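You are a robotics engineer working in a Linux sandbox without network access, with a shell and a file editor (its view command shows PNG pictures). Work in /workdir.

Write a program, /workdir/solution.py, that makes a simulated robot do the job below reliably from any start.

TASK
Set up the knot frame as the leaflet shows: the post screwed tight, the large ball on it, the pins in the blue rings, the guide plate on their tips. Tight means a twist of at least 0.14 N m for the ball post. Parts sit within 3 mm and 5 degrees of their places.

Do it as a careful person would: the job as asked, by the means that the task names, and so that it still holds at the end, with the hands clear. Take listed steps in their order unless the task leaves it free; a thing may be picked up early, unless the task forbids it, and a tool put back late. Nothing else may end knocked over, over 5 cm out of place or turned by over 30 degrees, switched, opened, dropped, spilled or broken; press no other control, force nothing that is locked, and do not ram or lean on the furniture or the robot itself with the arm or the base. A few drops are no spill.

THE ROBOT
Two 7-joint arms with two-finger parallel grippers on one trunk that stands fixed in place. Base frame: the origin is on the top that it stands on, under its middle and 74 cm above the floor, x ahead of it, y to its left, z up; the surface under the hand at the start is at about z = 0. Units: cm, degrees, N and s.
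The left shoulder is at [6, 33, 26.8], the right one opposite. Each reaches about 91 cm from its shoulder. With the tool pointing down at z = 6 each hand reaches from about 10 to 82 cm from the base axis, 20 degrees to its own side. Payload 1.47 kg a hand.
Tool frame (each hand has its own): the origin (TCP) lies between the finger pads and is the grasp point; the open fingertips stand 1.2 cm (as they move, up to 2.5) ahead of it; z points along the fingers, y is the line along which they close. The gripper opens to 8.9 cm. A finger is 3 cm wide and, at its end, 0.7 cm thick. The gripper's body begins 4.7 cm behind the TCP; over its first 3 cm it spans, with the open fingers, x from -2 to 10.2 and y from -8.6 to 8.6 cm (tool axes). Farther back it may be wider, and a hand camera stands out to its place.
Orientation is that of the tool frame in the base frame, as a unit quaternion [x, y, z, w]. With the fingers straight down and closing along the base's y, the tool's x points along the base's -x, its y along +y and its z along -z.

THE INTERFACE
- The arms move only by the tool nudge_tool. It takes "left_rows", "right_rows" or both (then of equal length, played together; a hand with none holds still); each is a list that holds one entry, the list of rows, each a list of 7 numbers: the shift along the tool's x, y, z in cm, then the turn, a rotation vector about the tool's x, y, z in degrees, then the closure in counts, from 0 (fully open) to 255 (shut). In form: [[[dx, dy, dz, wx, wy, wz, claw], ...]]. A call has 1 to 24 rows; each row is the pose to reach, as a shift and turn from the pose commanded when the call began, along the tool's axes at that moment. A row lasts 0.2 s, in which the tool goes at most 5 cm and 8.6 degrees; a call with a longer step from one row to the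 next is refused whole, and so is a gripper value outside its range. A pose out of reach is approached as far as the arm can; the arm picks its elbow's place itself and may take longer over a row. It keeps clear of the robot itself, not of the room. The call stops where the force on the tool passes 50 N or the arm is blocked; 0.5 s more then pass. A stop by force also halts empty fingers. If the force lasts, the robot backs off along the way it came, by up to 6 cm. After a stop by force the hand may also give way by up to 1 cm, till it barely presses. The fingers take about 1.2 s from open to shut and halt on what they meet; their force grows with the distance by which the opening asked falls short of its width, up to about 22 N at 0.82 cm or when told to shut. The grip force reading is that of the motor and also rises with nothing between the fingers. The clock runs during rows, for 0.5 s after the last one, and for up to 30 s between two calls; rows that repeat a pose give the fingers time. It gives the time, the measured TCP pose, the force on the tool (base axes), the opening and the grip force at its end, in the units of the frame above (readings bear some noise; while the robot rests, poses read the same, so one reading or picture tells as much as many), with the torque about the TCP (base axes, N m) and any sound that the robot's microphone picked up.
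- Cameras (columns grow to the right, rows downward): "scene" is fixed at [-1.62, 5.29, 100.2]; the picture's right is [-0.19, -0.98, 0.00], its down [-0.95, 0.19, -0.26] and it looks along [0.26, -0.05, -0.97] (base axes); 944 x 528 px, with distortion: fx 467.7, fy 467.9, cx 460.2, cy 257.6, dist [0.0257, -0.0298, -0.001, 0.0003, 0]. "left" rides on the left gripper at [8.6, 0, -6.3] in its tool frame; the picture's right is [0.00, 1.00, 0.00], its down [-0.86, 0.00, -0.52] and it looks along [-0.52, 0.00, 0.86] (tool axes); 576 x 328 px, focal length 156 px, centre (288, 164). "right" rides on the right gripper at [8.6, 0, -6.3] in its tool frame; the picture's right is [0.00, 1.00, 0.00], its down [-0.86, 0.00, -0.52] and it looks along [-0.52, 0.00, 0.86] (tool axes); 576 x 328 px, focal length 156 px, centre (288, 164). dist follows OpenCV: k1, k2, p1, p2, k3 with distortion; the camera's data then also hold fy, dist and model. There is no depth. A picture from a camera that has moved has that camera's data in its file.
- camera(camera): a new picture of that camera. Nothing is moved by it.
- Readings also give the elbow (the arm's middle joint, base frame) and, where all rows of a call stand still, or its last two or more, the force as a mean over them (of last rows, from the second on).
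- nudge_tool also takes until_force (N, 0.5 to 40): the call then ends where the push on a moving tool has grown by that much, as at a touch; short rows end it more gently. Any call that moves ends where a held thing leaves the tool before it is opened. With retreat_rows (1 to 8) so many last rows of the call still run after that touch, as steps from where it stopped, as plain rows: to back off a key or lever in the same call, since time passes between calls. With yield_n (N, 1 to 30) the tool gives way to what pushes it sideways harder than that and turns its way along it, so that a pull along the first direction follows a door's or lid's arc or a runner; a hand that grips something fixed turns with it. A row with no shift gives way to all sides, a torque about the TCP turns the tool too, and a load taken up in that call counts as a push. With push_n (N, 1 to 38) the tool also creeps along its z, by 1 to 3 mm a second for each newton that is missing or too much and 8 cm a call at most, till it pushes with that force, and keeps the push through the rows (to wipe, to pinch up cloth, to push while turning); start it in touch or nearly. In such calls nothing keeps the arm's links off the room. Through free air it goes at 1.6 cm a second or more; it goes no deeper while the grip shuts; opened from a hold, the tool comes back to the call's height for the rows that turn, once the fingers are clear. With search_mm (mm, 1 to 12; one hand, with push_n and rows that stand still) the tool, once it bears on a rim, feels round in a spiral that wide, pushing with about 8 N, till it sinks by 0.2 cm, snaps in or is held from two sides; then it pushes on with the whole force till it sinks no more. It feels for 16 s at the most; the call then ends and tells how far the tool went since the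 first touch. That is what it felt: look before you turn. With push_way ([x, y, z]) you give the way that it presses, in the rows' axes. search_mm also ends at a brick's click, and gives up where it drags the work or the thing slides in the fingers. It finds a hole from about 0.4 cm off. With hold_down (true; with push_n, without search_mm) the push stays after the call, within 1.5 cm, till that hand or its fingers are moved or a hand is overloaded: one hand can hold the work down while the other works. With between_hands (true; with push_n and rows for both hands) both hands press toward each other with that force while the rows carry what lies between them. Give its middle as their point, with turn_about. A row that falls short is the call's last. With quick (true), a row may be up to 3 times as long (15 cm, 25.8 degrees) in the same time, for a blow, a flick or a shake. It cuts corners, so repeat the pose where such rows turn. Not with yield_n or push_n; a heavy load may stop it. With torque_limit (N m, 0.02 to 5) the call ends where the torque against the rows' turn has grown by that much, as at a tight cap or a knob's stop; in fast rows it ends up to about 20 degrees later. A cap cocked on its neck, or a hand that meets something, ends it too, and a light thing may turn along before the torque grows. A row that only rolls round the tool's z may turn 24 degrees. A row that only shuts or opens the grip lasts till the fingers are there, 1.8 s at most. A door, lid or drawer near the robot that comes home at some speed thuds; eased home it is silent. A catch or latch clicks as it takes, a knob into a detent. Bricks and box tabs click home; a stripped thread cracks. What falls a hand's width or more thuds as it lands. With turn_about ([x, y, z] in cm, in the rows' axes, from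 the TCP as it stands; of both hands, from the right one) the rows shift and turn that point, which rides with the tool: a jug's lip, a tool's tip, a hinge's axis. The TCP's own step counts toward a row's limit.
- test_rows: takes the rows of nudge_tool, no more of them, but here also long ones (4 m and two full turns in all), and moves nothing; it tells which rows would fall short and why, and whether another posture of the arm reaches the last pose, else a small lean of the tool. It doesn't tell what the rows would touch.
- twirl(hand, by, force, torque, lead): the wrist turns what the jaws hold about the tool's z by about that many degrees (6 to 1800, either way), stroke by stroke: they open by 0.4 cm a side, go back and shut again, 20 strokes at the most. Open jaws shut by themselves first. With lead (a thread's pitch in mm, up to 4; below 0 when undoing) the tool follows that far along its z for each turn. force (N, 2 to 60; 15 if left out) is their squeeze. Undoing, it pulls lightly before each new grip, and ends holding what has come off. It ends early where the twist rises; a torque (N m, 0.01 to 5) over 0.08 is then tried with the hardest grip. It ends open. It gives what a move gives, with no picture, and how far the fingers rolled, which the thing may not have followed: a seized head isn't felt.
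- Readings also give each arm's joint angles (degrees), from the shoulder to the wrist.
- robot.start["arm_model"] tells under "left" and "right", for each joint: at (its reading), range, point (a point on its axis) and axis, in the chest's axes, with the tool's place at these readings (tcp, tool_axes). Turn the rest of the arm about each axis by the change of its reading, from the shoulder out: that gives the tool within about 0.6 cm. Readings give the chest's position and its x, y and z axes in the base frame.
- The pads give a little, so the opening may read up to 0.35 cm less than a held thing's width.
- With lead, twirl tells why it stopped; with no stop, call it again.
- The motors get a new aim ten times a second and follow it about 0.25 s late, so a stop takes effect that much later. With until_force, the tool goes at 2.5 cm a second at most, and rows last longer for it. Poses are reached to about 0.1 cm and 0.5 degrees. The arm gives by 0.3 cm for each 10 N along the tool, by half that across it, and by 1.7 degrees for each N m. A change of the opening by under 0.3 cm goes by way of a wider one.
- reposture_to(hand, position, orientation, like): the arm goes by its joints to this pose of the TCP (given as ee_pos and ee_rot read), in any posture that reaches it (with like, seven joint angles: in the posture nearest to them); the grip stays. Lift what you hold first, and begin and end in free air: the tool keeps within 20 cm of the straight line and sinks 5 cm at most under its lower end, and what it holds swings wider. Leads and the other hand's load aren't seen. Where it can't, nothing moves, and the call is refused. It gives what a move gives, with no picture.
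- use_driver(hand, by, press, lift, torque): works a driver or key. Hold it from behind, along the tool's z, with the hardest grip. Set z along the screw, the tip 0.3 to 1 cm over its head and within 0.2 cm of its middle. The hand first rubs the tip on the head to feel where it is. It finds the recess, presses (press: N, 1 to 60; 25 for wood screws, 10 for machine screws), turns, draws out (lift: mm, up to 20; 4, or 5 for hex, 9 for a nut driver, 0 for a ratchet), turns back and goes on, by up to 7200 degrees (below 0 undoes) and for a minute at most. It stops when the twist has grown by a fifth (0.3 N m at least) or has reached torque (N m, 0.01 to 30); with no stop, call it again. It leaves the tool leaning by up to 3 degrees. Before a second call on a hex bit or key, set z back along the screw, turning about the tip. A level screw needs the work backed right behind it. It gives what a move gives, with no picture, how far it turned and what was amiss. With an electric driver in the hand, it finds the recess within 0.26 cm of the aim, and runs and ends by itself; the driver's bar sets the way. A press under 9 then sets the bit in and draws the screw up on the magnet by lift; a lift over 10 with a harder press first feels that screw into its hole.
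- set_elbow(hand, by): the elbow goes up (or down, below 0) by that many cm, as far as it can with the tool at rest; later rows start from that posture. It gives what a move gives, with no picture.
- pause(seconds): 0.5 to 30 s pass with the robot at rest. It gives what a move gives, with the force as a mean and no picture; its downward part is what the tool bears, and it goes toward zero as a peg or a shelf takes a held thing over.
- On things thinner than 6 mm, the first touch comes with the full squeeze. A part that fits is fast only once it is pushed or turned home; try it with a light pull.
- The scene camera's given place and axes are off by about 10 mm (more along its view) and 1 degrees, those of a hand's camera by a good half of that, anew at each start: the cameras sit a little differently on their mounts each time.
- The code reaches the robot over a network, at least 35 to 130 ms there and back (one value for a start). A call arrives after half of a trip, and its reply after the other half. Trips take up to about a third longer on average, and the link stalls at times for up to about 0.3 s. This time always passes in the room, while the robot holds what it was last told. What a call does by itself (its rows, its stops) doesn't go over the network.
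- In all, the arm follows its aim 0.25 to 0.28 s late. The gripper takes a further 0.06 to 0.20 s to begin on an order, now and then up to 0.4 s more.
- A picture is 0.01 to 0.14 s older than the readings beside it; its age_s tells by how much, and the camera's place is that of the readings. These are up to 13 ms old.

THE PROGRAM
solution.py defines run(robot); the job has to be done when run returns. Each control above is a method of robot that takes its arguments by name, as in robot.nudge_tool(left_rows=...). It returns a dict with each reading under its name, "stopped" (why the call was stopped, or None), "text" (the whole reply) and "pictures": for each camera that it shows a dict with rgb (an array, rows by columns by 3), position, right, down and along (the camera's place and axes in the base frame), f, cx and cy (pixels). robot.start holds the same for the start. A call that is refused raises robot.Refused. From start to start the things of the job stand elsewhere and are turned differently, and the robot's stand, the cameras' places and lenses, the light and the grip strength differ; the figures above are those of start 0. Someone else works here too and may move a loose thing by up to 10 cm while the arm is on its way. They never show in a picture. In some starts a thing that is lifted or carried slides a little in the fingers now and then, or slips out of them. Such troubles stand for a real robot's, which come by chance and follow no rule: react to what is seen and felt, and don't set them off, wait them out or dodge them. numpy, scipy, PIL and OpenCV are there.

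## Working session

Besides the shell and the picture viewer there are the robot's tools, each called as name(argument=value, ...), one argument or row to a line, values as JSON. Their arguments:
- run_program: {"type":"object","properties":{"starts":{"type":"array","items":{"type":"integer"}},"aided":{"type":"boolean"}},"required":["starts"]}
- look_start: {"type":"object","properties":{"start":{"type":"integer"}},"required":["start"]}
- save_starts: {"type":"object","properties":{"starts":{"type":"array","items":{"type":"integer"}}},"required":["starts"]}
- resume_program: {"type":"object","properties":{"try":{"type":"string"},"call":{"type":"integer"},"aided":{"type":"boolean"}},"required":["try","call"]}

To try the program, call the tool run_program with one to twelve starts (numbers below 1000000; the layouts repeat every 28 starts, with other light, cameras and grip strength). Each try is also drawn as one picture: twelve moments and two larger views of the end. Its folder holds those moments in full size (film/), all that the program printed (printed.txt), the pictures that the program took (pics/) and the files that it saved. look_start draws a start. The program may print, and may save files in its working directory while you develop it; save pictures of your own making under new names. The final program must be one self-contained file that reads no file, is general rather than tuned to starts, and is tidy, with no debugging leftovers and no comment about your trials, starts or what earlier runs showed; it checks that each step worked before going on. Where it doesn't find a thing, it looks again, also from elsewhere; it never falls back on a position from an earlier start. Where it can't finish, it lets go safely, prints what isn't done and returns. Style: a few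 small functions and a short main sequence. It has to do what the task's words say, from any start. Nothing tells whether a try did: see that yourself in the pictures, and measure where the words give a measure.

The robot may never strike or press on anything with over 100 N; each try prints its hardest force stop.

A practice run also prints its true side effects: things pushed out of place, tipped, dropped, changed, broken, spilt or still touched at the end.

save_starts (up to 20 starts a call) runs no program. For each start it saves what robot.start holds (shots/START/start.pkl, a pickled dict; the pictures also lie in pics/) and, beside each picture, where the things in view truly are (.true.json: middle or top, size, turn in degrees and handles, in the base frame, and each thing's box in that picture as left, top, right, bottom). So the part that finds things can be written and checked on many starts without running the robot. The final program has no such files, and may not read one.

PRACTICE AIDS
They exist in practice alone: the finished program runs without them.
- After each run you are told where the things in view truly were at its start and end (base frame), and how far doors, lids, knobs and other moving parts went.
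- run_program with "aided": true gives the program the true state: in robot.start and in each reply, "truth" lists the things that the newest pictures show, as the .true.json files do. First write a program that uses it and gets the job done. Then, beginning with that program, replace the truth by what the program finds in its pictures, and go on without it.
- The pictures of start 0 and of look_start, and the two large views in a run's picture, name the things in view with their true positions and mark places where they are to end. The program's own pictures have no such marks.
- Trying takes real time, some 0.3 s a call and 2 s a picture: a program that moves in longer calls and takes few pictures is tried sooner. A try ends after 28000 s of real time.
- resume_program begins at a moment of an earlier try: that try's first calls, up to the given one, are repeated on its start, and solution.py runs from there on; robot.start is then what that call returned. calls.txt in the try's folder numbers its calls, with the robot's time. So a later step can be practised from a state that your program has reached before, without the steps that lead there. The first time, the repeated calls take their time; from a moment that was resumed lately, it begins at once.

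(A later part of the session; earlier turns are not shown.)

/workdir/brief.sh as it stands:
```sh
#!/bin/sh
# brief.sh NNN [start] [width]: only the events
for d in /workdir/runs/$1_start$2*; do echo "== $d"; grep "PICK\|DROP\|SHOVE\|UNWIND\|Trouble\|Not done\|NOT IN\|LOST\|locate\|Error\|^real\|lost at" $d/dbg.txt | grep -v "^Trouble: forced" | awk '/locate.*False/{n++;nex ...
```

run_program(
  starts=[1,15,16,2,3,5,8,9],
  aided=true,
)

```text
start 1: the program ran to its end; ended at 1876 s after 913 calls; force stops 0; side effects: none; picture: runs/028_start1/film.png
truly, at the start (base frame, cm): pin block middle [20.1, 18.4, 1.3], turned -73.0 degrees; large core ball middle [33.0, 5.5, 1.9], turned -119.0 degrees; frame pin middle [21.5, -14.2, 6.2], turned 90.0 degrees; frame pin middle [25.0, -16.1, 6.2], turned 90.0 degrees; frame pin middle [28.6, -17.9, 6.2], turned 90.0 degrees; frame pin middle [32.1, -19.8, 6.2], turned 90.0 degrees; guide plate middle [31.2, 14.0, 0.5], turned -3.0 degrees; ball post middle [24.7, -27.3, 1.6], turned -91.0 degrees; knot frame leaflet middle [52.7, -6.9, 13.3], turned -87.0 degrees; small core ball middle [35.3, -7.9, 2.1], turned 90.0 degrees; spindle cap middle [38.8, 29.0, 0.9], turned -90.0 degrees; thumb nut middle [32.8, 30.0, 0.8], turned -90.0 degrees; red buckle tongue middle [22.9, 27.2, 0.7], turned -10.0 degrees; short post middle [32.1, 38.6, 3.1], turned 96.0 degrees; green bobbin middle [40.3, 43.5, 2.2], turned 90.0 degrees
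truly, at the end (base frame, cm): pin block middle [23.3, -1.0, 2.5], turned -90.0 degrees; large core ball middle [23.3, -1.0, 8.6], turned -106.0 degrees; frame pin middle [21.3, -3.0, 7.0], turned -153.0 degrees; frame pin middle [21.3, 1.0, 7.0], turned 27.0 degrees; frame pin middle [25.3, -3.0, 7.0], turned 101.0 degrees; frame pin middle [25.3, 1.0, 7.0], turned -11.0 degrees; guide plate middle [23.3, -0.9, 11.7], turned 180.0 degrees; ball post middle [23.3, -1.0, 5.3], turned -120.0 degrees; long post middle [32.0, 73.5, 3.1], turned -95.0 degrees; orange bobbin middle [40.3, 66.5, 2.2], turned 90.0 degrees; bobbin spindle middle [39.8, 57.6, 4.2], turned 90.0 degrees; cuff loom bed middle [25.4, 55.0, 2.1], turned -90.0 degrees; bobbin spindle middle [39.8, 52.4, 4.2], turned 90.0 degrees; cuff loom leaflet middle [58.7, 55.0, 13.3], turned -90.0 degrees; green bobbin middle [40.3, 43.5, 2.2], turned 90.0 degrees

start 15: the program ran to its end; ended at 2006 s after 1005 calls; force stops 0; side effects: none; picture: runs/028_start15/film.png
truly, at the start (base frame, cm): pin block middle [38.6, 19.7, 1.3], turned -125.0 degrees; large core ball middle [48.5, -19.4, 1.9], turned 86.0 degrees; frame pin middle [26.5, -9.2, 6.2], turned 90.0 degrees; frame pin middle [30.0, -11.1, 6.2], turned 90.0 degrees; frame pin middle [33.6, -12.9, 6.2], turned 90.0 degrees; frame pin middle [37.1, -14.8, 6.2], turned 90.0 degrees; guide plate middle [20.3, 18.1, 0.5], turned -70.0 degrees; ball post middle [40.3, 10.9, 1.6], turned -157.0 degrees; small core ball middle [40.3, -2.9, 2.1], turned 90.0 degrees; knot frame leaflet middle [57.0, 8.2, 13.3], turned -87.0 degrees; spindle cap middle [43.8, 34.0, 0.9], turned -90.0 degrees; thumb nut middle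 [37.8, 35.0, 0.8], turned -90.0 degrees; red buckle tongue middle [27.9, 32.2, 0.7], turned -10.0 degrees; short post middle [37.1, 43.6, 3.1], turned 96.0 degrees; green bobbin middle [45.3, 48.5, 2.2], turned 90.0 degrees; bobbin spindle middle [44.8, 57.4, 4.2], turned 90.0 degrees
truly, at the end (base frame, cm): pin block middle [28.3, 4.0, 2.5], turned 180.0 degrees; large core ball middle [28.3, 4.0, 8.6], turned 65.0 degrees; frame pin middle [26.3, 2.0, 7.0], turned -49.0 degrees; frame pin middle [26.3, 6.0, 7.0], turned -170.0 degrees; frame pin middle [30.3, 2.0, 7.0], turned 170.0 degrees; frame pin middle [30.3, 6.0, 7.0], turned 122.0 degrees; guide plate middle [28.2, 4.1, 11.7], turned -90.0 degrees; ball post middle [28.3, 4.0, 5.3], turned 36.0 degrees; cuff loom bed middle [30.4, 60.0, 2.1], turned -90.0 degrees; green bobbin middle [45.3, 48.5, 2.2], turned 90.0 degrees; short post middle [37.1, 43.6, 3.1], turned 96.0 degrees

start 16: the program ran to its end; ended at 2678 s after 1420 calls; force stops 0; side effects: fist pin0 on the floor; picture: runs/028_start16/film.png
truly, at the start (base frame, cm): pin block middle [12.8, 5.9, 1.3], turned -68.0 degrees; large core ball middle [32.3, 21.0, 1.9], turned -9.0 degrees; frame pin middle [21.5, -4.2, 6.2], turned 90.0 degrees; frame pin middle [25.0, -6.1, 6.2], turned 90.0 degrees; frame pin middle [28.6, -7.9, 6.2], turned 90.0 degrees; frame pin middle [32.1, -9.8, 6.2], turned 90.0 degrees; guide plate middle [15.5, 20.1, 0.5], turned -95.0 degrees; ball post middle [23.4, 30.2, 1.6], turned -122.0 degrees; knot frame leaflet middle [50.8, 2.8, 13.3], turned -92.0 degrees; small core ball middle [35.3, 2.1, 2.1], turned 90.0 degrees; spindle cap middle [38.8, 39.0, 0.9], turned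 -90.0 degrees; thumb nut middle [32.8, 40.0, 0.8], turned -90.0 degrees; red buckle tongue middle [22.9, 37.2, 0.7], turned -10.0 degrees; short post middle [32.1, 48.7, 3.1], turned 96.0 degrees
truly, at the end (base frame, cm): pin block middle [23.3, 9.0, 2.5], turned -180.0 degrees; large core ball middle [23.3, 9.0, 8.6], turned -28.0 degrees; frame pin middle [25.0, -6.1, 6.2], turned 90.0 degrees; frame pin middle [28.6, -7.9, 6.2], turned 90.0 degrees; frame pin middle [32.1, -9.8, 6.2], turned 90.0 degrees; guide plate middle [15.5, 20.1, 0.5], turned -95.0 degrees; ball post middle [23.3, 9.0, 5.3], turned -109.0 degrees; bobbin spindle middle [39.8, 67.6, 4.2], turned 90.0 degrees; cuff loom bed middle [25.4, 65.0, 2.1], turned -90.0 degrees; bobbin spindle middle [39.8, 62.4, 4.2], turned 90.0 degrees; orange bobbin middle [40.3, 76.5, 2.2], turned 90.0 degrees; long post middle [32.0, 83.5, 3.1], turned -95.0 degrees; green bobbin middle [40.3, 53.5, 2.2], turned 90.0 degrees; short post middle [32.1, 48.7, 3.1], turned 96.0 degrees; cuff loom leaflet middle [58.6, 65.0, 13.3], turned -90.0 degrees

start 2: the program ran to its end; ended at 3198 s after 1622 calls; force stops 0; side effects: none; picture: runs/028_start2/film.png
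truly, at the start (base frame, cm): pin block middle [29.4, 7.9, 1.3], turned 156.0 degrees; large core ball middle [28.3, 17.4, 1.9], turned -135.0 degrees; frame pin middle [21.5, -19.2, 6.2], turned 90.0 degrees; frame pin middle [25.0, -21.1, 6.2], turned 90.0 degrees; frame pin middle [28.6, -22.9, 6.2], turned 90.0 degrees; frame pin middle [32.1, -24.8, 6.2], turned 90.0 degrees; guide plate middle [15.6, 5.1, 0.5], turned -180.0 degrees; ball post middle [30.5, -15.8, 1.6], turned -23.0 degrees; knot frame leaflet middle [56.0, -11.0, 13.3], turned -99.0 degrees; small core ball middle [35.3, -12.9, 2.1], turned 90.0 degrees; spindle cap middle [38.8, 24.0, 0.9], turned -90.0 degrees; thumb nut middle [32.8, 25.0, 0.8], turned -90.0 degrees; red buckle tongue middle [22.9, 22.2, 0.7], turned -10.0 degrees; short post middle [32.1, 33.7, 3.1], turned 96.0 degrees; green bobbin middle [40.3, 38.5, 2.2], turned 90.0 degrees
truly, at the end (base frame, cm): pin block middle [23.3, -6.0, 2.5], turned 180.0 degrees; large core ball middle [23.3, -6.0, 8.6], turned -167.0 degrees; frame pin middle [21.3, -8.0, 7.0], turned 138.0 degrees; frame pin middle [21.3, -4.0, 7.0], turned 169.0 degrees; frame pin middle [25.4, -8.0, 7.0], turned -146.0 degrees; frame pin middle [25.3, -4.0, 7.0], turned -168.0 degrees; guide plate middle [23.4, -6.0, 11.7], turned 90.0 degrees; ball post middle [23.3, -6.0, 5.3], turned 176.0 degrees; cuff loom bed middle [25.4, 50.0, 2.1], turned -90.0 degrees

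start 3: the program ran to its end; ended at 2395 s after 1172 calls; force stops 0; side effects: none; picture: runs/028_start3/film.png
truly, at the start (base frame, cm): pin block middle [37.2, 19.8, 1.3], turned -88.0 degrees; large core ball middle [15.5, 29.5, 1.9], turned -168.0 degrees; frame pin middle [26.5, -9.2, 6.2], turned 90.0 degrees; frame pin middle [30.0, -11.0, 6.2], turned 90.0 degrees; frame pin middle [33.6, -12.9, 6.2], turned 90.0 degrees; frame pin middle [37.1, -14.8, 6.2], turned 90.0 degrees; guide plate middle [17.2, 17.3, 0.5], turned 117.0 degrees; ball post middle [30.4, 14.8, 1.6], turned 10.0 degrees; spindle cap middle [43.8, 34.0, 0.9], turned -90.0 degrees; thumb nut middle [37.8, 35.0, 0.8], turned -90.0 degrees; small core ball middle [40.3, -2.9, 2.1], turned 90.0 degrees; short post middle [37.1, 43.7, 3.1], turned 96.0 degrees; knot frame leaflet middle [56.0, 0.8, 13.3], turned -96.0 degrees; red buckle tongue middle [27.9, 32.2, 0.7], turned -10.0 degrees; green bobbin middle [45.3, 48.5, 2.2], turned 90.0 degrees; bobbin spindle middle [44.8, 57.4, 4.2], turned 90.0 degrees
truly, at the end (base frame, cm): pin block middle [28.3, 4.0, 2.5], turned 90.0 degrees; large core ball middle [28.3, 4.0, 8.6], turned 100.0 degrees; frame pin middle [26.3, 2.0, 7.0], turned -147.0 degrees; frame pin middle [26.3, 6.0, 7.0], turned -101.0 degrees; frame pin middle [30.3, 2.0, 7.0], turned -12.0 degrees; frame pin middle [30.3, 6.0, 7.0], turned 124.0 degrees; guide plate middle [28.3, 4.0, 11.7], turned -90.0 degrees; ball post middle [28.3, 4.0, 5.3], turned 21.0 degrees; cuff loom bed middle [30.4, 60.0, 2.1], turned -90.0 degrees; long post middle [37.0, 78.5, 3.1], turned -95.0 degrees; bobbin spindle middle [44.8, 62.6, 4.2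], turned 90.0 degrees; orange bobbin middle [45.3, 71.5, 2.2], turned 90.0 degrees; bobbin spindle middle [44.8, 57.4, 4.2], turned 90.0 degrees; green bobbin middle [45.3, 48.5, 2.2], turned 90.0 degrees; short post middle [37.1, 43.7, 3.1], turned 96.0 degrees

start 5: the program ran to its end; ended at 458 s after 272 calls; force stops 0; side effects: none; picture: runs/028_start5/film.png
truly, at the start (base frame, cm): pin block middle [34.9, 12.3, 1.3], turned -59.0 degrees; large core ball middle [35.0, -15.5, 1.9], turned -29.0 degrees; frame pin middle [26.5, -19.2, 6.2], turned 90.0 degrees; frame pin middle [30.0, -21.0, 6.2], turned 90.0 degrees; frame pin middle [33.6, -22.9, 6.2], turned 90.0 degrees; frame pin middle [37.1, -24.8, 6.2], turned 90.0 degrees; guide plate middle [38.0, 1.8, 0.5], turned 109.0 degrees; ball post middle [45.8, -4.8, 1.6], turned 173.0 degrees; spindle cap middle [43.8, 24.0, 0.9], turned -90.0 degrees; knot frame leaflet middle [60.4, -4.5, 13.3], turned -84.0 degrees; thumb nut middle [37.8, 25.0, 0.8], turned -90.0 degrees; red buckle tongue middle [27.9, 22.2, 0.7], turned -10.0 degrees; short post middle [37.1, 33.7, 3.1], turned 96.0 degrees; small core ball middle [40.3, -12.9, 2.1], turned 90.0 degrees; green bobbin middle [45.3, 38.5, 2.2], turned 90.0 degrees; bobbin spindle middle [44.8, 47.4, 4.2], turned 90.0 degrees
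truly, at the end (base frame, cm): pin block middle [28.3, -6.0, 2.5], turned -90.0 degrees; large core ball middle [35.0, -15.5, 1.9], turned -29.0 degrees; frame pin middle [26.5, -19.2, 6.2], turned 90.0 degrees; frame pin middle [30.0, -21.0, 6.2], turned 90.0 degrees; frame pin middle [33.6, -22.9, 6.2], turned 90.0 degrees; frame pin middle [37.1, -24.8, 6.2], turned 90.0 degrees; guide plate middle [38.2, 1.6, 0.5], turned 113.0 degrees; ball post middle [28.3, -6.0, 5.8], turned -160.0 degrees; small core ball middle [40.3, -12.9, 2.1], turned 90.0 degrees; red buckle tongue middle [27.9, 22.2, 0.7], turned -10.0 degrees; thumb nut middle [37.8, 25.0, 0.8], turned -90.0 degrees; spindle cap middle [43.8, 24.0, 0.9], turned -90.0 degrees; long post middle [37.0, 68.5, 3.1], turned -95.0 degrees; short post middle [37.1, 33.7, 3.1], turned 96.0 degrees; knot frame leaflet middle [60.5, -4.5, 13.3], turned -84.0 degrees; orange bobbin middle [45.3, 61.5, 2.2], turned 90.0 degrees

start 8: the program ran to its end; ended at 1395 s after 679 calls; force stops 0; side effects: none; picture: runs/028_start8/film.png
truly, at the start (base frame, cm): pin block middle [17.5, 18.7, 1.3], turned -30.0 degrees; large core ball middle [15.2, 26.8, 1.9], turned -70.0 degrees; frame pin middle [21.5, -9.2, 6.2], turned 90.0 degrees; frame pin middle [25.0, -11.1, 6.2], turned 90.0 degrees; frame pin middle [28.6, -12.9, 6.2], turned 90.0 degrees; frame pin middle [32.1, -14.8, 6.2], turned 90.0 degrees; guide plate middle [34.5, 28.1, 0.5], turned -81.0 degrees; ball post middle [4.5, 8.8, 1.6], turned -152.0 degrees; spindle cap middle [38.8, 34.0, 0.9], turned -90.0 degrees; knot frame leaflet middle [51.7, -4.9, 13.3], turned -101.0 degrees; thumb nut middle [32.8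, 35.0, 0.8], turned -90.0 degrees; short post middle [32.1, 43.7, 3.1], turned 96.0 degrees; green bobbin middle [40.3, 48.5, 2.2], turned 90.0 degrees; small core ball middle [35.3, -2.9, 2.1], turned 90.0 degrees; red buckle tongue middle [22.9, 32.2, 0.7], turned -10.0 degrees; bobbin spindle middle [39.8, 57.4, 4.2], turned 90.0 degrees
truly, at the end (base frame, cm): pin block middle [23.3, 4.0, 2.5], turned -90.0 degrees; large core ball middle [23.3, 4.0, 8.6], turned -45.0 degrees; frame pin middle [21.3, 2.0, 7.0], turned -167.0 degrees; frame pin middle [21.3, 6.0, 7.0], turned -148.0 degrees; frame pin middle [25.3, 2.0, 7.0], turned 146.0 degrees; frame pin middle [25.3, 6.0, 7.0], turned 123.0 degrees; guide plate middle [23.4, 3.9, 11.7], turned -90.0 degrees; ball post middle [23.3, 4.0, 5.3], turned -115.0 degrees; bobbin spindle middle [39.8, 62.6, 4.2], turned 90.0 degrees; cuff loom bed middle [25.4, 60.0, 2.1], turned -90.0 degrees; orange bobbin middle [40.3, 71.5, 2.2], turned 90.0 degrees; green bobbin middle [40.3, 48.5, 2.2], turned 90.0 degrees; cuff loom leaflet middle [58.6, 60.0, 13.3], turned -90.0 degrees

start 9: the program ran to its end; ended at 1793 s after 897 calls; force stops 0; side effects: none; picture: runs/028_start9/film.png
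truly, at the start (base frame, cm): pin block middle [17.8, -21.2, 1.3], turned -162.0 degrees; large core ball middle [26.7, -35.5, 1.9], turned 162.0 degrees; frame pin middle [26.5, -24.2, 6.2], turned 90.0 degrees; frame pin middle [30.0, -26.1, 6.2], turned 90.0 degrees; frame pin middle [33.6, -27.9, 6.2], turned 90.0 degrees; frame pin middle [37.1, -29.8, 6.2], turned 90.0 degrees; guide plate middle [42.2, 7.0, 0.5], turned 76.0 degrees; knot frame leaflet middle [58.6, -1.1, 13.3], turned -89.0 degrees; small core ball middle [40.3, -17.9, 2.1], turned 90.0 degrees; spindle cap middle [43.8, 19.0, 0.9], turned -90.0 degrees; thumb nut middle [37.8, 20.0, 0.8], turned -90.0 degrees; red buckle tongue middle [27.9, 17.2, 0.7], turned -10.0 degrees; short post middle [37.1, 28.6, 3.1], turned 96.0 degrees; green bobbin middle [45.3, 33.5, 2.2], turned 90.0 degrees
truly, at the end (base frame, cm): pin block middle [28.3, -11.0, 2.5], turned -90.0 degrees; large core ball middle [28.3, -11.0, 8.6], turned -94.0 degrees; frame pin middle [26.3, -9.1, 7.0], turned 157.0 degrees; frame pin middle [26.3, -13.0, 7.0], turned -10.0 degrees; frame pin middle [30.3, -9.0, 7.0], turned 124.0 degrees; frame pin middle [30.3, -13.0, 7.0], turned 124.0 degrees; guide plate middle [28.3, -11.0, 11.7], turned -90.0 degrees; ball post middle [28.3, -11.0, 5.3], turned 165.0 degrees; white sample bracelet middle [29.4, 92.3, 0.9], turned -58.0 degrees; cuff loom bed middle [30.4, 45.0, 2.1], turned -90.0 degrees
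```

```bash
cd /workdir && wc -l src/*.py && ./brief.sh 028 5 220 | head -80
```

```text
  283 src/a_shapes.py
  400 src/c1_see.py
  141 src/c2_hand.py
  154 src/d_plan.py
  248 src/e_bench.py
  316 src/f_job.py
  120 src/z_debug.py
 1662 total
== /workdir/runs/028_start5
[76] PICK pin block at 34.8 12.3 1.25 right yaw -149 lean 0,-0 room 2.8
[106] DROP pin block 29.2 -3.57 8.66
[137]   locate pin block 33.5 5.97 1.79 tilt 11 err 0.03 -0.03 -0.01 tilt 10.8/11
[137] PICK pin block at 33.5 5.97 1.79 right yaw -147 lean -11,-0 room 1.8
[156]     lost at 33.3 6.20 5.53 aim 33.3 6.18 5.51 gap 1.33  5 (right hand): the held thing left the tool; the commanded pose is now the measured 
Trouble: the pin block is not in the fingers
[187]   locate pin block 34.1 5.00 1.87 tilt 13 err 0.06 0 0.07 tilt 13.2/13
[202] PICK pin block at 34.1 5.00 1.87 left yaw -150 lean -13,-0 room 2.1
[253] PICK ball post at 45.9 -4.76 1.60 left yaw 30 lean 0,0 room 1.8
[274] DROP ball post 37.8 -5.15 8.78
[318]   locate ball post 49.5 -13.3 1.60 tilt 0 err 0.03 0 0
[318] PICK ball post at 49.5 -13.3 1.60 left yaw 15 lean 0,0 room 1.4
[346]     lost at 43.3 -11.1 10.2 aim 28.3 -6.05 10.6 gap 0.0  9 (left hand): the held thing left the tool; the commanded pose is now the measured o
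Trouble: the ball post is not in the fingers
[406]   locate ball post 45.2 -19.1 1.10 tilt 90 err 0.01 0.05 0 tilt 90.0/90
[406] PICK ball post at 45.2 -19.1 1.10 right yaw 128 lean -0,-30 room 1.7
[441]     lost at 24.0 1.26 10.1 aim 30.0 -22.0 34.0 gap 3.35 
Trouble: the right hand does not get clear
[444]     lost at 23.9 1.26 10.1 aim 21.8 5.02 12.6 gap 4.54 
Trouble: the right hand does not get where it should
[444]     lost at 23.9 1.26 10.1 aim 30.0 -22.0 34.0 gap 4.54 
Trouble: the right hand does not get clear
[447]     lost at 23.9 1.26 10.1 aim 21.8 5.02 12.6 gap 5.72 
Trouble: the right hand does not get where it should
[448]     lost at 23.9 1.26 10.1 aim 30.0 -22.0 34.0 gap 5.72 
Trouble: the right hand does not get clear
[450]     lost at 23.9 1.26 10.1 aim 21.8 5.02 12.6 gap 6.91 
Trouble: the right hand does not get where it should
[451]     lost at 23.9 1.26 10.1 aim 30.0 -22.0 34.0 gap 6.91 
Trouble: the right hand does not get clear
[453]     lost at 23.9 1.26 10.1 aim 21.8 5.02 12.6 gap 7.99 
Trouble: the right hand does not get where it should
[454]     lost at 23.9 1.26 10.1 aim 30.0 -22.0 34.0 gap 7.99 
Trouble: the right hand does not get clear
[456]     lost at 23.9 1.26 10.1 aim 21.8 5.02 12.6 gap 8.88 
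Trouble: the right hand does not get where it should
[457]     lost at 23.9 1.26 10.1 aim 30.0 -22.0 34.0 gap 8.88 
Trouble: the right hand does not get clear
[458]     lost at 23.9 1.26 10.1 aim 21.8 5.02 12.6 gap 8.88 
Trouble: the right hand does not get where it should
[458]     lost at 23.9 1.26 10.1 aim 30.0 -22.0 34.0 gap 8.88 
Trouble: the right hand does not get clear
Not done: the post screwed tight
Not done: the large ball on the post
Not done: the pins in the blue rings
Not done: the guide plate on their tips
real 422
```

```bash
cd /workdir && cat src/f_job.py
```

```text
# ---------------------------------------------------------------- handling

def approach(bench, hand, thing, grasp, gap):
    """Comes down in stages and looks at each, since the thing may have been moved meanwhile."""
    relative = inverse(thing.at) @ grasp
    travel(bench, hand, backed(grasp, 10))
    hand.open_to(gap)
    for distance in (10, 4.5, 0):
        goal = backed(thing.at @ relative, distance)
        hand.feel(goal)
        if apart(hand.tool, goal) > 0.4:
            thing.lost = True
            raise Trouble(f'something is in the way to the {thing.kind.name}')
        if not confirm(bench, thing, [hand.look()]):
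            raise Trouble(f'the {thing.kind.name} does not lie as it did')
    if apart(hand.tool, thing.at @ relative) > 0.12:
        hand.feel(thing.at @ relative)


def pick(bench, thing, goals):
    """Takes the thing with a grip that suits one of the goals; gives the hand and that goal, if there is such a grip."""
    obstacles = bench.obstacles()
    ways, refused = transfers(bench.hands, thing, goals, bench.obstacles(thing), bench.tried), []
    for hand, grasp, gap, goal in sorted(ways, key=lambda way: way[0] is not ways[0][0]):
        if any(hand is other and grasp is at for other, at in refused):
            continue
        take_turn(bench, hand)
        way, end = route(hand, backed(grasp, 10), obstacles), goal @ inverse(thing.at) @ grasp
        if not (way and hand.reaches([*way, grasp])):
            refused.append((hand, grasp))
        elif hand.reaches([*way, grasp, raised(grasp, 10), raised(end, 10), end]):
            bench.tried.append((hand, grasp))
            approach(bench, hand, thing, grasp, gap)
            hand.grasp(thing)
            if hand.feel(raised(hand.aim, 2), force=10):
                raise Trouble(f'the {thing.kind.name} is caught')
            return hand, goal


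def look_at_grip(bench, hand):
    """Sees how far the held part has slid or swung in the fingers, unless it is seen from right above."""
    thing, views, others = hand.held, [hand.look()], bench.known(hand.held)
    if tilt(unit(views[0].eye - thing.at[:3, 3])) < 25:
        return
    at = slid(thing.kind, thing.at, np.outer(span(0, 2, 0.2), -Z), views, others)
    slack = np.diag([0.04, 0.04, 0.4, 0, 0, 0])
    slack[3:, 3] = 1.5 * hand.tool[:3, 1]
    score, at = fitted(thing.kind, at, slack, views, others)
    if score > SEEN:
        thing.at, hand.grip = at, inverse(hand.tool) @ at


def ease_in(hand, goal, depth):
    """Feels the held part down to the goal; tells whether it went in. Off a rim, it tries the likeliest other spot."""
    target, slender = goal @ inverse(hand.grip), hand.held.kind is PIN
    offsets = grid(span(-0.5, 0.5, 0.04), span(-0.5, 0.5, 0.04), [0])
    odds, held_in = 1 / (0.012 + length(offsets) ** 2) ** 2, False
    for _ in range(5 if slender else 25):
        down = raised(hand.aim, (target - hand.aim)[2, 3] - 0.15)
        touched, miss = hand.feel(down, force=4 if slender else 6, step=0.15), (hand.held.at - goal)[:3, 3]
        if not touched or held_in or depth <= 0 or miss[2] < max(depth - 0.8, 0.45):
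            return True
        odds *= 1 - 0.85 * np.exp(-(length((offsets - miss)[:, :2]) / 0.1) ** 2)
        over = raised(hand.aim, 0.5)
        held_in = hand.feel(over, over @ pose(0.6 * Y), force=5, step=0.2)
        hand.feel(over if held_in else raised(pose(offsets[odds.argmax()]) @ target, miss[2] + 0.5))
    return False


def deliver(bench, hand, goal, depth):
    """Carries the held part to the goal and lets it go there, if it goes in."""
    thing = hand.held
    for _ in range(2):
        if thing.kind is not PIN:
            look_at_grip(bench, hand)
        travel(bench, hand, raised(goal, depth + 2.5) @ inverse(hand.grip))
    if ease_in(hand, goal, depth):
        let_go(hand)
        thing.at = goal
    return not hand.held


def let_go(hand, distance=5):
    hand.open_to(min(OPEN, hand.gap + 1.1))
    hand.play(hand.path([backed(hand.aim, distance)]))


def put(bench, thing, places, rim=0.0, early=0.0):
    """Moves a part to one of these places, unless no grip allows it.

    The part can catch as high as rim over its place, and is let go as high as early over it.
    """
    way = places and pick(bench, thing, [goal for at in places for goal in spun(thing.kind, raised(at, early))])
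    if way and not deliver(bench, *way, rim - early):
        raise Trouble(f'the {thing.kind.name} does not go in')
    return bool(way)


def clearings(bench, thing, lean):
    """Poses for a part, at this lean, where the table has the most room; turned another way each time."""
    kind, taken = thing.kind, cKDTree(bench.obstacles(thing)[:, :2])
    spots = grid(span(16, 36, 1), span(-22, 22, 1), [0])
    spots = spots[length(abs(spots) - (6, 33, 0)) > 25]
    spot = spots[np.argmax(taken.query(spots[:, :2])[0] - 0.15 * length(spots - bench.base.at[:3, 3]))]
    yaws = 70 * len(bench.tried) + np.array([0, 20, 40, 180, 200, 220])
    poses = (on_table(kind, upright(spot, yaw) @ lean) for yaw in yaws)
    return [at for at in poses if taken.query(apply(at, kind.skin[::3])[:, :2])[0].min() > 1]


def shove(bench, thing):
    """Slides a part out of a spot where the fingers cannot get round it, if there is a way to."""
    obstacles, thing.lost = bench.obstacles(), True
    for hand, start, end in shoves(bench.hands, thing, bench.obstacles(thing), bench.tried)[:12]:
        take_turn(bench, hand)
        hand.open_to(0)
        way = route(hand, backed(start, 4), obstacles)
        if way and hand.reaches([*way, start, end]):
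            bench.tried.append((hand, start))
            hand.move(*way)
            if not hand.feel(start):
                hand.feel(end, force=6)
            elif apart(hand.tool, start) < 0.6:
                hand.play(hand.path([raised(end, (hand.aim - start)[2, 3])], step=0.4), push_n=4)
            let_go(hand)
            return True
    return False


def clear_away(bench, thing):
    """Moves a part to where it is easier to take: stood up if it can be, else laid down, else as it is."""
    for lean, early in product((pose(), pose(turn=(0, 90, 0)), pose(turn=turn_of(thing.at))), (0.3, 1.5)):
        if put(bench, thing, clearings(bench, thing, lean), early=early):
            thing.lost = True
            return True
    return shove(bench, thing)


def bring(bench, thing, places, rim=0.0, early=0.0):
    return put(bench, thing, places, rim, early) or clear_away(bench, thing)


def set_down(bench):
    """Takes what a hand still holds to a clear place."""
    for hand in bench.hands:
        thing = hand.held
        if thing:
            take_turn(bench, hand)
            places = clearings(bench, thing, pose(turn=turn_of(thing.at)))
            for _, goal in endings(hand, thing.kind, hand.grip, places, bench.obstacles(thing))[:1]:
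                deliver(bench, hand, goal, 0)
            thing.lost = True


def free_hands(bench):
    """Takes the fingers away; what they hold even now is first lowered till it rests."""
    for hand in bench.hands:
        if hand.held:
            hand.held.lost = True
            hand.feel(raised(hand.aim, -hand.held.skin[:, 2].min()))
        if not hand.parked:
            let_go(hand)


# ---------------------------------------------------------------- from hand to hand

MEETING = (34, 0, 21)
BY_THE_END = [frame(side * X, -Z, 4.95 * Z) for side in (1, -1)]            # a pin's poses in the frame of the hand
BY_THE_MIDDLE = [frame(a * Z, b * X, 1.3 * Z) for a, b in product((1, -1), repeat=2)]


def hold_out(bench, giver, taker, grips):
    """Brings both hands to the meeting place; gives the pose at which the taker has the pin by one of these grips.

    The two pairs of pads close at right angles, so between them they leave no doubt about where the pin is.
    """
    giver.grip = frame(Y, giver.grip[:3, 2], giver.grip[:3, 3])
    places = spun(PIN, pose(MEETING, (-45 * (taker if grips is BY_THE_END else giver).side, 0, 0)))
    at, grip = min(product(places, grips), key=lambda way: sum(
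        awkwardness(hand, way[0] @ inverse(grip)) for hand, grip in ((giver, giver.grip), (taker, way[1]))))
    travel(bench, giver, at @ inverse(giver.grip))
    goal = giver.held.at @ inverse(grip)
    taker.move(*[taker.mirrored(*DOORWAY)] * taker.parked, backed(goal, 10))
    taker.open_to(2.6)
    return goal


def take_over(giver, taker, goal):
    taker.feel(goal)
    taker.grasp(giver.held)
    let_go(giver, 10)


def take_by_the_end(bench, giver, taker):
    """Pinches ever nearer till the pin's end is felt, and takes it over; tells whether that end is the thin tip."""
    goal, widths = hold_out(bench, giver, taker, BY_THE_END), [0]
    for beyond in span(-1.4, 2.2, 0.4)[::-1]:
        taker.feel(backed(goal, beyond + 2.3))
        taker.open_to(0)
        widths.append(taker.gap)
        taker.open_to(2.6)
        if min(widths[-2:]) > 0.15:
            giver.held.at = giver.held.at @ pose(beyond * Z)
            take_over(giver, taker, backed(goal, beyond))
            return widths[-1] < 0.7
    raise Trouble('the end of the pin is not to be felt')


def regrip(bench, hand):
    """Passes a pin between the hands till one has it straight by its tip; gives that hand."""
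    by_middle, by_end = sorted(bench.hands, key=lambda h: (h is hand) == (abs(hand.grip[2, 2]) > 0.7))
    over = hand is by_middle and hand.grip[:3, 3] @ hand.grip[:3, 2] < 0
    for _ in range(2):
        if by_end.held:
            take_over(by_end, by_middle, hold_out(bench, by_end, by_middle, BY_THE_MIDDLE))
        by_middle.grip = by_middle.grip @ pose(turn=(0, 180 * over, 0))
        over = not take_by_the_end(bench, by_middle, by_end)
        if not over:
            take_turn(bench, by_end)
            return by_end
    raise Trouble('the tip of the pin is not to be felt')


# ---------------------------------------------------------------- the steps

def seat_block(bench):
    for part in bench.known(*bench.fixtures, bench.block):
        if (abs(apply(inverse(bench.base.at), part.skin)[:, :2]) < 4.5).all(1).any():
            return clear_away(bench, part)
    return bring(bench, bench.block, bench.seats(BLOCK), STUD_TOP - BASE_TOP)


def screw_post(bench):
    seat = bench.seats(POST)[0]
    if apart(bench.post.at, seat) > 0.9 or tilt(bench.post.at[:3, 2]) > 20:
        return bring(bench, bench.post, [seat], STUD_TOP - BLOCK_TOP, 0.5)
    place = raised(seat, 2.4)[:3, 3]
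    hand = hand_for(bench, place)
    approach(bench, hand, bench.post, tool_at(place, heading(hand.shoulder - place)), 3.6)
    bench.tight = any(hand.twirl() for _ in range(3))
    let_go(hand)
    return bench.tight


def seat_ball(bench):
    return bring(bench, bench.ball, bench.seats(BALL))


def insert(bench, pin, corner):
    """Takes a pin to a corner of the block, unless no grip allows it. A pin that sits askew in the fingers is gripped anew."""
    goals, depth = spun(PIN, raised(corner, 1.2)), BLOCK_TOP - BASE_TOP - 1.2
    way = stands(pin) and pick(bench, pin, goals)
    if not (way and deliver(bench, *way, depth)):
        way = way or pick(bench, pin, [raised(pin.at, 10)])
        if not way:
            return False
        hand = regrip(bench, way[0])
        ends = endings(hand, PIN, hand.grip, goals, bench.obstacles(pin))
        if not (ends and deliver(bench, hand, ends[0][1], depth)):
            raise Trouble('the pin does not go in')
    pin.at = corner
    return True


def seat_pin(bench):
    pins = sorted((pin for pin in bench.pins if not bench.seated(pin)), key=lambda pin: (stands(pin), apart(pin.at, bench.base.at)))
    corner = min(bench.vacant(bench.seats(PIN)), key=lambda at: at[0, 3])
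    return any(insert(bench, pin, corner) or shove(bench, pin) for pin in pins)


def seat_plate(bench):
    return bring(bench, bench.plate, bench.seats(PLATE), 1.5)


def open_steps(bench):
    """The leaflet's steps that are not done yet, in its order."""
    steps = [('the pin block in its nest', seat_block, bench.seated(bench.block)),
             ('the post screwed tight', screw_post, bench.seated(bench.post) and bench.tight),
             ('the large ball on the post', seat_ball, bench.seated(bench.ball)),
             ('the pins in the blue rings', seat_pin, all(map(bench.seated, bench.pins))),
             ('the guide plate on their tips', seat_plate, bench.seated(bench.plate))]
    return {name: step for name, step, done in steps if not done}


def next_step(bench):
    """Looks at the work and does the first step that is open; tells whether there was one."""
    take_stock(bench)
    for name, step in open_steps(bench).items():
        if not step(bench):
            raise Trouble(f'there is no way to get {name}')
        return True
    return False


def run(robot):
    bench, troubles = Bench(robot), []

    def attempt(action, *args):
        try:
            return action(bench, *args)
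        except (Trouble, robot.Refused) as trouble:
            print('Trouble:', trouble)
            troubles.append(str(trouble))

    for _ in range(50):
        more = attempt(next_step)
        if more is None:
            attempt(set_down)
            attempt(free_hands)
        if more is False or max(map(troubles.count, troubles), default=0) > 5:
            break
    for hand in bench.hands:
        attempt(park, hand)
    for name in open_steps(bench):
        print('Not done:', name)
```

```bash
cd /workdir && cat src/c2_hand.py src/d_plan.py
```

```text
# ---------------------------------------------------------------- the hands

OPEN = 8.87


class Hand:
    def __init__(self, robot, name):
        self.robot, self.name, self.side = robot, name, 1 if name == 'left' else -1
        self.shoulder = np.array([6.0, 33.0 * self.side, 26.8])
        self.reply, self.claw, self.parked = robot.start, 0, False
        self.aim = self.tool            # the pose last commanded
        self.held = self.grip = None    # the thing in the fingers, and its pose in the tool's frame
        picture = robot.start['pictures'][name]
        self.holder = inverse(self.tool) @ frame(picture['down'], picture['along'], picture['position'])
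        self.mount = np.zeros(6)        # how the camera sits off its given place: shift and turn

    @property
    def tool(self):
        out = pose(self.reply[self.name + '_ee_pos'])
        out[:3, :3] = Rotation.from_quat(self.reply[self.name + '_ee_rot']).as_matrix()
        return out

    @property
    def gap(self):
        return self.reply[self.name + '_finger_gap']

    @property
    def joints(self):
        return self.reply[self.name + '_joint angles']

    def look(self):
        return View(self, self.robot.camera(camera=self.name)['pictures'][self.name])

    def mirrored(self, x, y, z, yaw):
        return tool_at((x, y * self.side, z), yaw * self.side)

    def roll(self, tool):
        """The wrist's roll from the direction of the shoulder; its joint ends near 0 and 360."""
        return (yaw_and_lean(tool)[0] - heading(tool[:3, 3] - self.shoulder)) % 360

    def path(self, stops, start=None, step=4.0):
        """Poses along straight lines through the stops; the wrist turns the way its joint allows."""
        def coordinates(tool, near):
            roll = self.roll(tool)
            if near is not None and not 25 < roll < 335 and not 60 < near < 300:
                roll += 360 * round((near - roll) / 360)
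            return np.r_[tool[:3, 3], roll + heading(tool[:3, 3] - self.shoulder), yaw_and_lean(tool)[1]], roll

        by_joint = 180 + self.side * self.joints[6]
        here, roll = coordinates(self.aim, by_joint) if start is None else coordinates(start, None)
        poses = []
        for stop in stops:
            there, roll = coordinates(stop, roll)
            change = there - here
            count = int(np.ceil(max(length(change[:3]) / step, abs(change[3:]).sum() / 7.5, 1)))
            for c in here + np.outer(np.minimum(np.arange(1, count + 2) / count, 1), change):
                poses.append(tool_at(c[:3], c[3]) @ pose(turn=(c[4], c[5], 0)))
            here = there
        return poses

    def rows(self, poses):
        """The poses as steps from the commanded pose, with turns that grow without a jump."""
        rows, turn = [], np.zeros(3)
        for relative in inverse(self.aim) @ np.array(poses):
            new = turn_of(relative)
            turn = min(new, new - 360 * unit(new), key=lambda t: length(t - turn)) if length(new) > 1 else new
            rows.append([*map(float, relative[:3, 3]), *map(float, turn), self.claw])
        return {self.name + '_rows': [rows]}

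    def reaches(self, stops):
        if not stops:
            return False
        poses = self.path(stops)
        some = [poses[i] for i in np.unique(np.linspace(0, len(poses) - 1, 24).round().astype(int))]
        try:
            return 'every row is in reach' in self.robot.test_rows(**self.rows(some))['text']
        except self.robot.Refused:
            return False

    def play(self, poses, **options):
        """Runs the poses and keeps track of what is held; tells whether something stopped the hand."""
        self.parked = False
        for first in range(0, len(poses), 22):
            some = poses[first:first + 22]
            self.reply = self.robot.nudge_tool(**self.rows(some + some[-1:] * 2), **options)
            self.follow(some[-1])
            self.check_hold()
            if 'blocked' in str(self.reply['stopped']) or not (self.reply['stopped'] or close(self.tool, some[-1], 1.5, 6)):
                raise Trouble(f'the {self.name} hand does not get where it should')
            if self.reply['stopped']:
                return True
        return False

    def follow(self, goal):
        """Keeps track of the commanded pose, which the arm misses by a little each time."""
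        error = inverse(goal) @ self.tool
        arrived = not self.reply['stopped'] and close(self.tool, goal, 0.4, 2)
        self.aim = goal @ pose(0.3 * error[:3, 3], 0.3 * turn_of(error)) if arrived else self.tool

    def check_hold(self):
        thing = self.held
        if thing:
            thing.at = self.tool @ self.grip
            if abs(self.gap - thing.kind.width + 0.1) > 0.35 or 'left the tool' in str(self.reply['stopped']):
                self.held, thing.lost = None, True
                raise Trouble(f'the {thing.kind.name} is not in the fingers')

    def move(self, *stops):
        if self.play(self.path(stops, step=2.5 if self.held else 4)):
            raise Trouble(f'the {self.name} hand has met something')

    def feel(self, *stops, force=4.0, step=1.0):
        """Goes slowly through the stops; tells whether it touched something on the way."""
        return self.play(self.path(stops, step=step), until_force=force)

    def open_to(self, gap):
        claw = int(np.clip(round((OPEN - gap) / 0.0351), 0, 255)) if gap else 255
        if claw != self.claw:
            self.claw, self.held = claw, None
            self.play([self.aim])

    def unwind(self, goal):
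        """Goes to the goal by the joints, into the posture with the elbow up and the wrist untwisted."""
        place, turn = goal[:3, 3].tolist(), Rotation.from_matrix(goal[:3, :3]).as_quat().tolist()
        self.reply = self.robot.reposture_to(hand=self.name, position=place, orientation=turn, like=[0, 0, 0, 100, 0, 80, 0])
        self.follow(goal)

    def twirl(self):
        """Screws in what is between the fingers; tells whether it has come tight."""
        self.reply, self.claw = self.robot.twirl(hand=self.name, by=1800, force=15, torque=0.2, lead=1.25), None
        self.aim = self.tool
        return 'torque' in str(self.reply['stopped'])

    def grasp(self, thing):
        self.open_to(0)
        self.held, self.grip = thing, inverse(self.tool) @ thing.at
        self.grip[:3, 3] -= self.grip[1, 3] * Y
        self.grip[:3, :3] = squared(self.grip, thing.kind)[:3, :3]
        self.check_hold()


# ---------------------------------------------------------------- planning

def squared(grip, kind):
    """A part's pose in the tool's frame after the pads have turned it parallel to themselves."""
    if kind.form == 'box':
        normal = max(np.vstack([grip[:3, :2].T, -grip[:3, :2].T]), key=lambda axis: axis[1])
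    else:
        normal = unit(Y - grip[:3, 2] * grip[1, 2]) if kind.form == 'rod' else Y
    return pose(turn=np.degrees(np.cross(normal, Y))) @ grip


def closings(kind, at):
    """The directions along which the fingers can close on a part."""
    if kind.form == 'box':
        return [side * axis for axis in at[:3, :2].T if abs(axis[2]) < 0.6 for side in (1, -1)]
    if kind is BALL or abs(at[2, 2]) > 0.996:
        return circle(1)
    return [side * unit(np.cross(Z, at[:3, 2])) for side in (1, -1)]


def grasps(thing):
    """Tool poses that take the thing between the pads, from above or leaning, each with a cost."""
    kind, at, boxes = thing.kind, thing.at, hand_boxes(thing.kind.width)[:1]
    floor = max(0, thing.skin[:, 2].min()) + min(0.65, 0.3 * min(kind.half)) + 0.3 * (kind is BLOCK)
    if kind is not PIN:
        holds = [(0, 0, 0.9)] + [(0.5, 0, 0)] * int(at[2, 2] < 0.9)
    else:
        holds = [(0, 3.4, 0.9)] if at[2, 2] > 0.7 else [(abs(along) / 3, along, 1.1) for along in span(-4.8, 4.8, 1.2)]
    for closing, pitch, (cost, along, depth) in product(closings(kind, at), range(-45, 46, 15), holds):
        tool = frame(closing, unit(closing * closing[2] - Z), apply(at, along * Z)) @ pose((0, 0, 0), (0, pitch, 0))
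        tool = backed(tool, fingertips(kind.width) - depth)
        askew = (kind is PIN) * tilt([0, 0, abs(tool[:3, 2 if at[2, 2] > 0.7 else 0] @ at[:3, 2])])
        if askew < (1 if stands(thing) else 20):
            yield cost + askew / 5, raised(tool, max(0, floor - lowest(tool, boxes)))


def awkwardness(hand, tool):
    """How poorly a pose suits this arm; infinite if it is not worth trying."""
    wrist = backed(tool, 25)[:3, 3]
    reach, other = length((wrist - hand.shoulder)[:2]), length((wrist - hand.shoulder * (1, -1, 1))[:2])
    roll, lean = abs(hand.roll(tool) - 180), tilt(-tool[:3, 2])
    if roll > 150 or lean > 62 or not 17 < reach < 72:
        return np.inf
    mast = length(np.linspace(hand.shoulder, wrist, 20)[:, :2]).min()
    near = max(0, 27 - reach) / 3 + max(0, 20 - other) / 2 + max(0, 11 - mast) / 1.5
    return lean / 15 + (roll / 150) ** 4 + max(0, reach - 45) / 15 + near


def reluctance(hand, tool, tried):
    """What speaks against this hand at this pose, earlier attempts like it included."""
    repeats = sum(1 + 2 * (abs(at - tool).max() < 0.4) for other, at in tried if other is hand and apart(at, tool) < 2)
    return awkwardness(hand, tool) + hand.parked + repeats


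def crowding(tool, gap, obstacles):
    """How near a pose comes to other things; infinite if it touches them or the table."""
    boxes = hand_boxes(gap)
    tips, body = lowest(tool, boxes[:1]), lowest(tool, boxes[2:])
    room = clearance(tool, gap, obstacles[obstacles[:, 2] > tips - 0.02])
    return np.inf if room < 0.05 or tips < 0.03 or body < 1 else 2.5 / (room + 0.1)


def nearby(points, at, radius=28):
    return points[length(points[:, :2] - at[:2, 3]) < radius]


def spun(kind, at):
    """The poses that count as the same for this part."""
    return [at @ upright((0, 0, 0), yaw) for yaw in range(0, 360, 90 if kind.form == 'box' else 15)]


def endings(hand, kind, grip, goals, obstacles):
    """The three goals that suit this grip best, each with a cost."""
    ranked = sorted(((awkwardness(hand, goal @ inverse(grip)), goal) for goal in goals), key=lambda r: r[0])
    best = []
    for cost, goal in ranked:
        if cost == np.inf or (len(best) == 3 and cost + 0.4 > best[-1][0]):
            break
        cost += max(crowding(raised(goal, height) @ inverse(grip), kind.width + 1.0, obstacles) for height in (0, 2, 4)) / 2
        best = sorted([*best, (cost, goal)], key=lambda b: b[0])[:3]
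    return [b for b in best if b[0] < np.inf]


def transfers(hands, thing, goals, obstacles, tried):
    """Ways to bring the thing to one of the goals, the best first: hand, grasp, opening, goal."""
    kind, here, there = thing.kind, nearby(obstacles, thing.at), nearby(obstacles, goals[0], 34)
    picks = []
    for cost, grasp in grasps(thing):
        crowd, gap = min((crowding(grasp, kind.width + extra, here) + 1 / extra, kind.width + extra) for extra in (0.7, 1.3, 2.6))
        lean = np.degrees(np.arccos(np.clip(-(np.array(goals) @ inverse(thing.at) @ grasp)[:, 2, 2].min(), -1, 1)))
        picks += [(cost + crowd + reluctance(hand, grasp, tried), lean, hand, grasp, gap) for hand in hands]
    picks = sorted((p for p in picks if p[0] < np.inf and p[1] < 62), key=lambda p: p[0] + p[1] / 15)[:30]
    ways = [(cost + more + abs(hand.roll(grasp) - hand.roll(goal @ inverse(thing.at) @ grasp)) / 400, hand, grasp, gap, goal)
            for cost, _, hand, grasp, gap in picks for more, goal in endings(hand, kind, inverse(grasp) @ thing.at, goals, there)]
    return [way[1:] for way in sorted(ways, key=lambda w: w[0])]


def contacts(thing):
    """Where the shut fingertips can move a thing, with x the way: behind it, or on top of a pin, to drag it along."""
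    skin, pin = thing.skin, thing.kind is PIN and bool(thing.at[2, 2] < 0.7)
    for yaw in heading(thing.at[:3, 2 * pin]) + np.arange(0, 360, 180 if pin else 30):
        line = upright((*thing.at[:2, 3], max(0, skin[:, 2].min()) + 0.25), yaw)
        yield line @ pose((apply(inverse(line), skin)[:, 0].min() - 2.4) * X)
        for along, veer in product((-4, 0, 4) * pin, (-20, 0, 20)):
            yield upright(apply(thing.at, along * Z) + 0.2 * Z, yaw + veer)


def shoves(hands, thing, obstacles, tried):
    """Ways to slide a thing into free room, the best first: hand, start, end."""
    skin, here, ways = thing.skin, nearby(obstacles, thing.at), []
    walls = cKDTree(here[here[:, 2] > max(0, skin[:, 2].min()) + 0.2])
    for contact, distance in product(contacts(thing), (4, 8)):
        way = contact[:3, 0]
        rooms = [walls.query(skin[::3] + way * d)[0] for d in span(0, distance, 1)]
        cost = 10 * max(np.mean(room < 0.2) for room in rooms) - min(np.percentile(rooms[-1], 75), 4)
        for side, turn, pitch in product((0, 0.6, -0.6), range(0, 360, 90), (0, 25, -25)):
            tool = backed(contact @ tool_at((0, side * (2 if turn % 180 else 1), 0), turn, pitch), fingertips(0))
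            start = raised(tool, contact[2, 3] - lowest(tool, hand_boxes(0)[:1]))
            poses = [pose(way * d) @ start for d in span(0, distance + 0.8, 1.5)]
            more = abs(side) + max(crowding(tool, 0, here) for tool in poses) / 4
            ways += [(cost + more + reluctance(hand, start, tried), hand, start, poses[-1]) for hand in hands]
    return [way[1:] for way in sorted(ways, key=lambda w: w[0]) if way[0] < np.inf]


def route(hand, goal, obstacles):
    """The stops of the lowest free way to the goal, for the hand and what it holds, if there is one."""
    start, tree = hand.tool, cKDTree(obstacles)
    load = apply(hand.grip, hand.held.kind.skin[::3]) if hand.held else np.array([(0, 0, 4.5)])

    def room(tool):
        return clearance(tool, hand.gap, obstacles)

    def cruises(tool):
        points = apply(tool, load)
        return min(room(tool), tree.query(points, distance_upper_bound=3)[0].min(), points[:, 2].min() - 2) > 1.8

    def ascent(tool, height):
        margin = min(1.0, 0.6 * room(tool), room(tool) - 0.1)
        for back in (backed(tool, distance) for distance in (0, 5, 10)):
            stops = [back, raised(back, max(0, height - back[2, 3]))]
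            if cruises(stops[1]) and all(room(t) >= margin for t in hand.path(stops, tool, 1.5)):
                return stops

    for height in np.arange(min(start[2, 3], goal[2, 3]), 42, 2.5):
        up = ascent(start, height)
        down = up and ascent(goal, height)
        if down:
            middle = down[1].copy()
            middle[:2, 3] = 27, (start[1, 3] + goal[1, 3]) / 2
            for across in ([down[1]], [middle, down[1]]):
                if all(map(cruises, hand.path(across, up[1], 1.5))):
                    return [b for a, b in pairwise([start, *up, *across, down[0], goal]) if not np.allclose(a, b)] or [goal]
```

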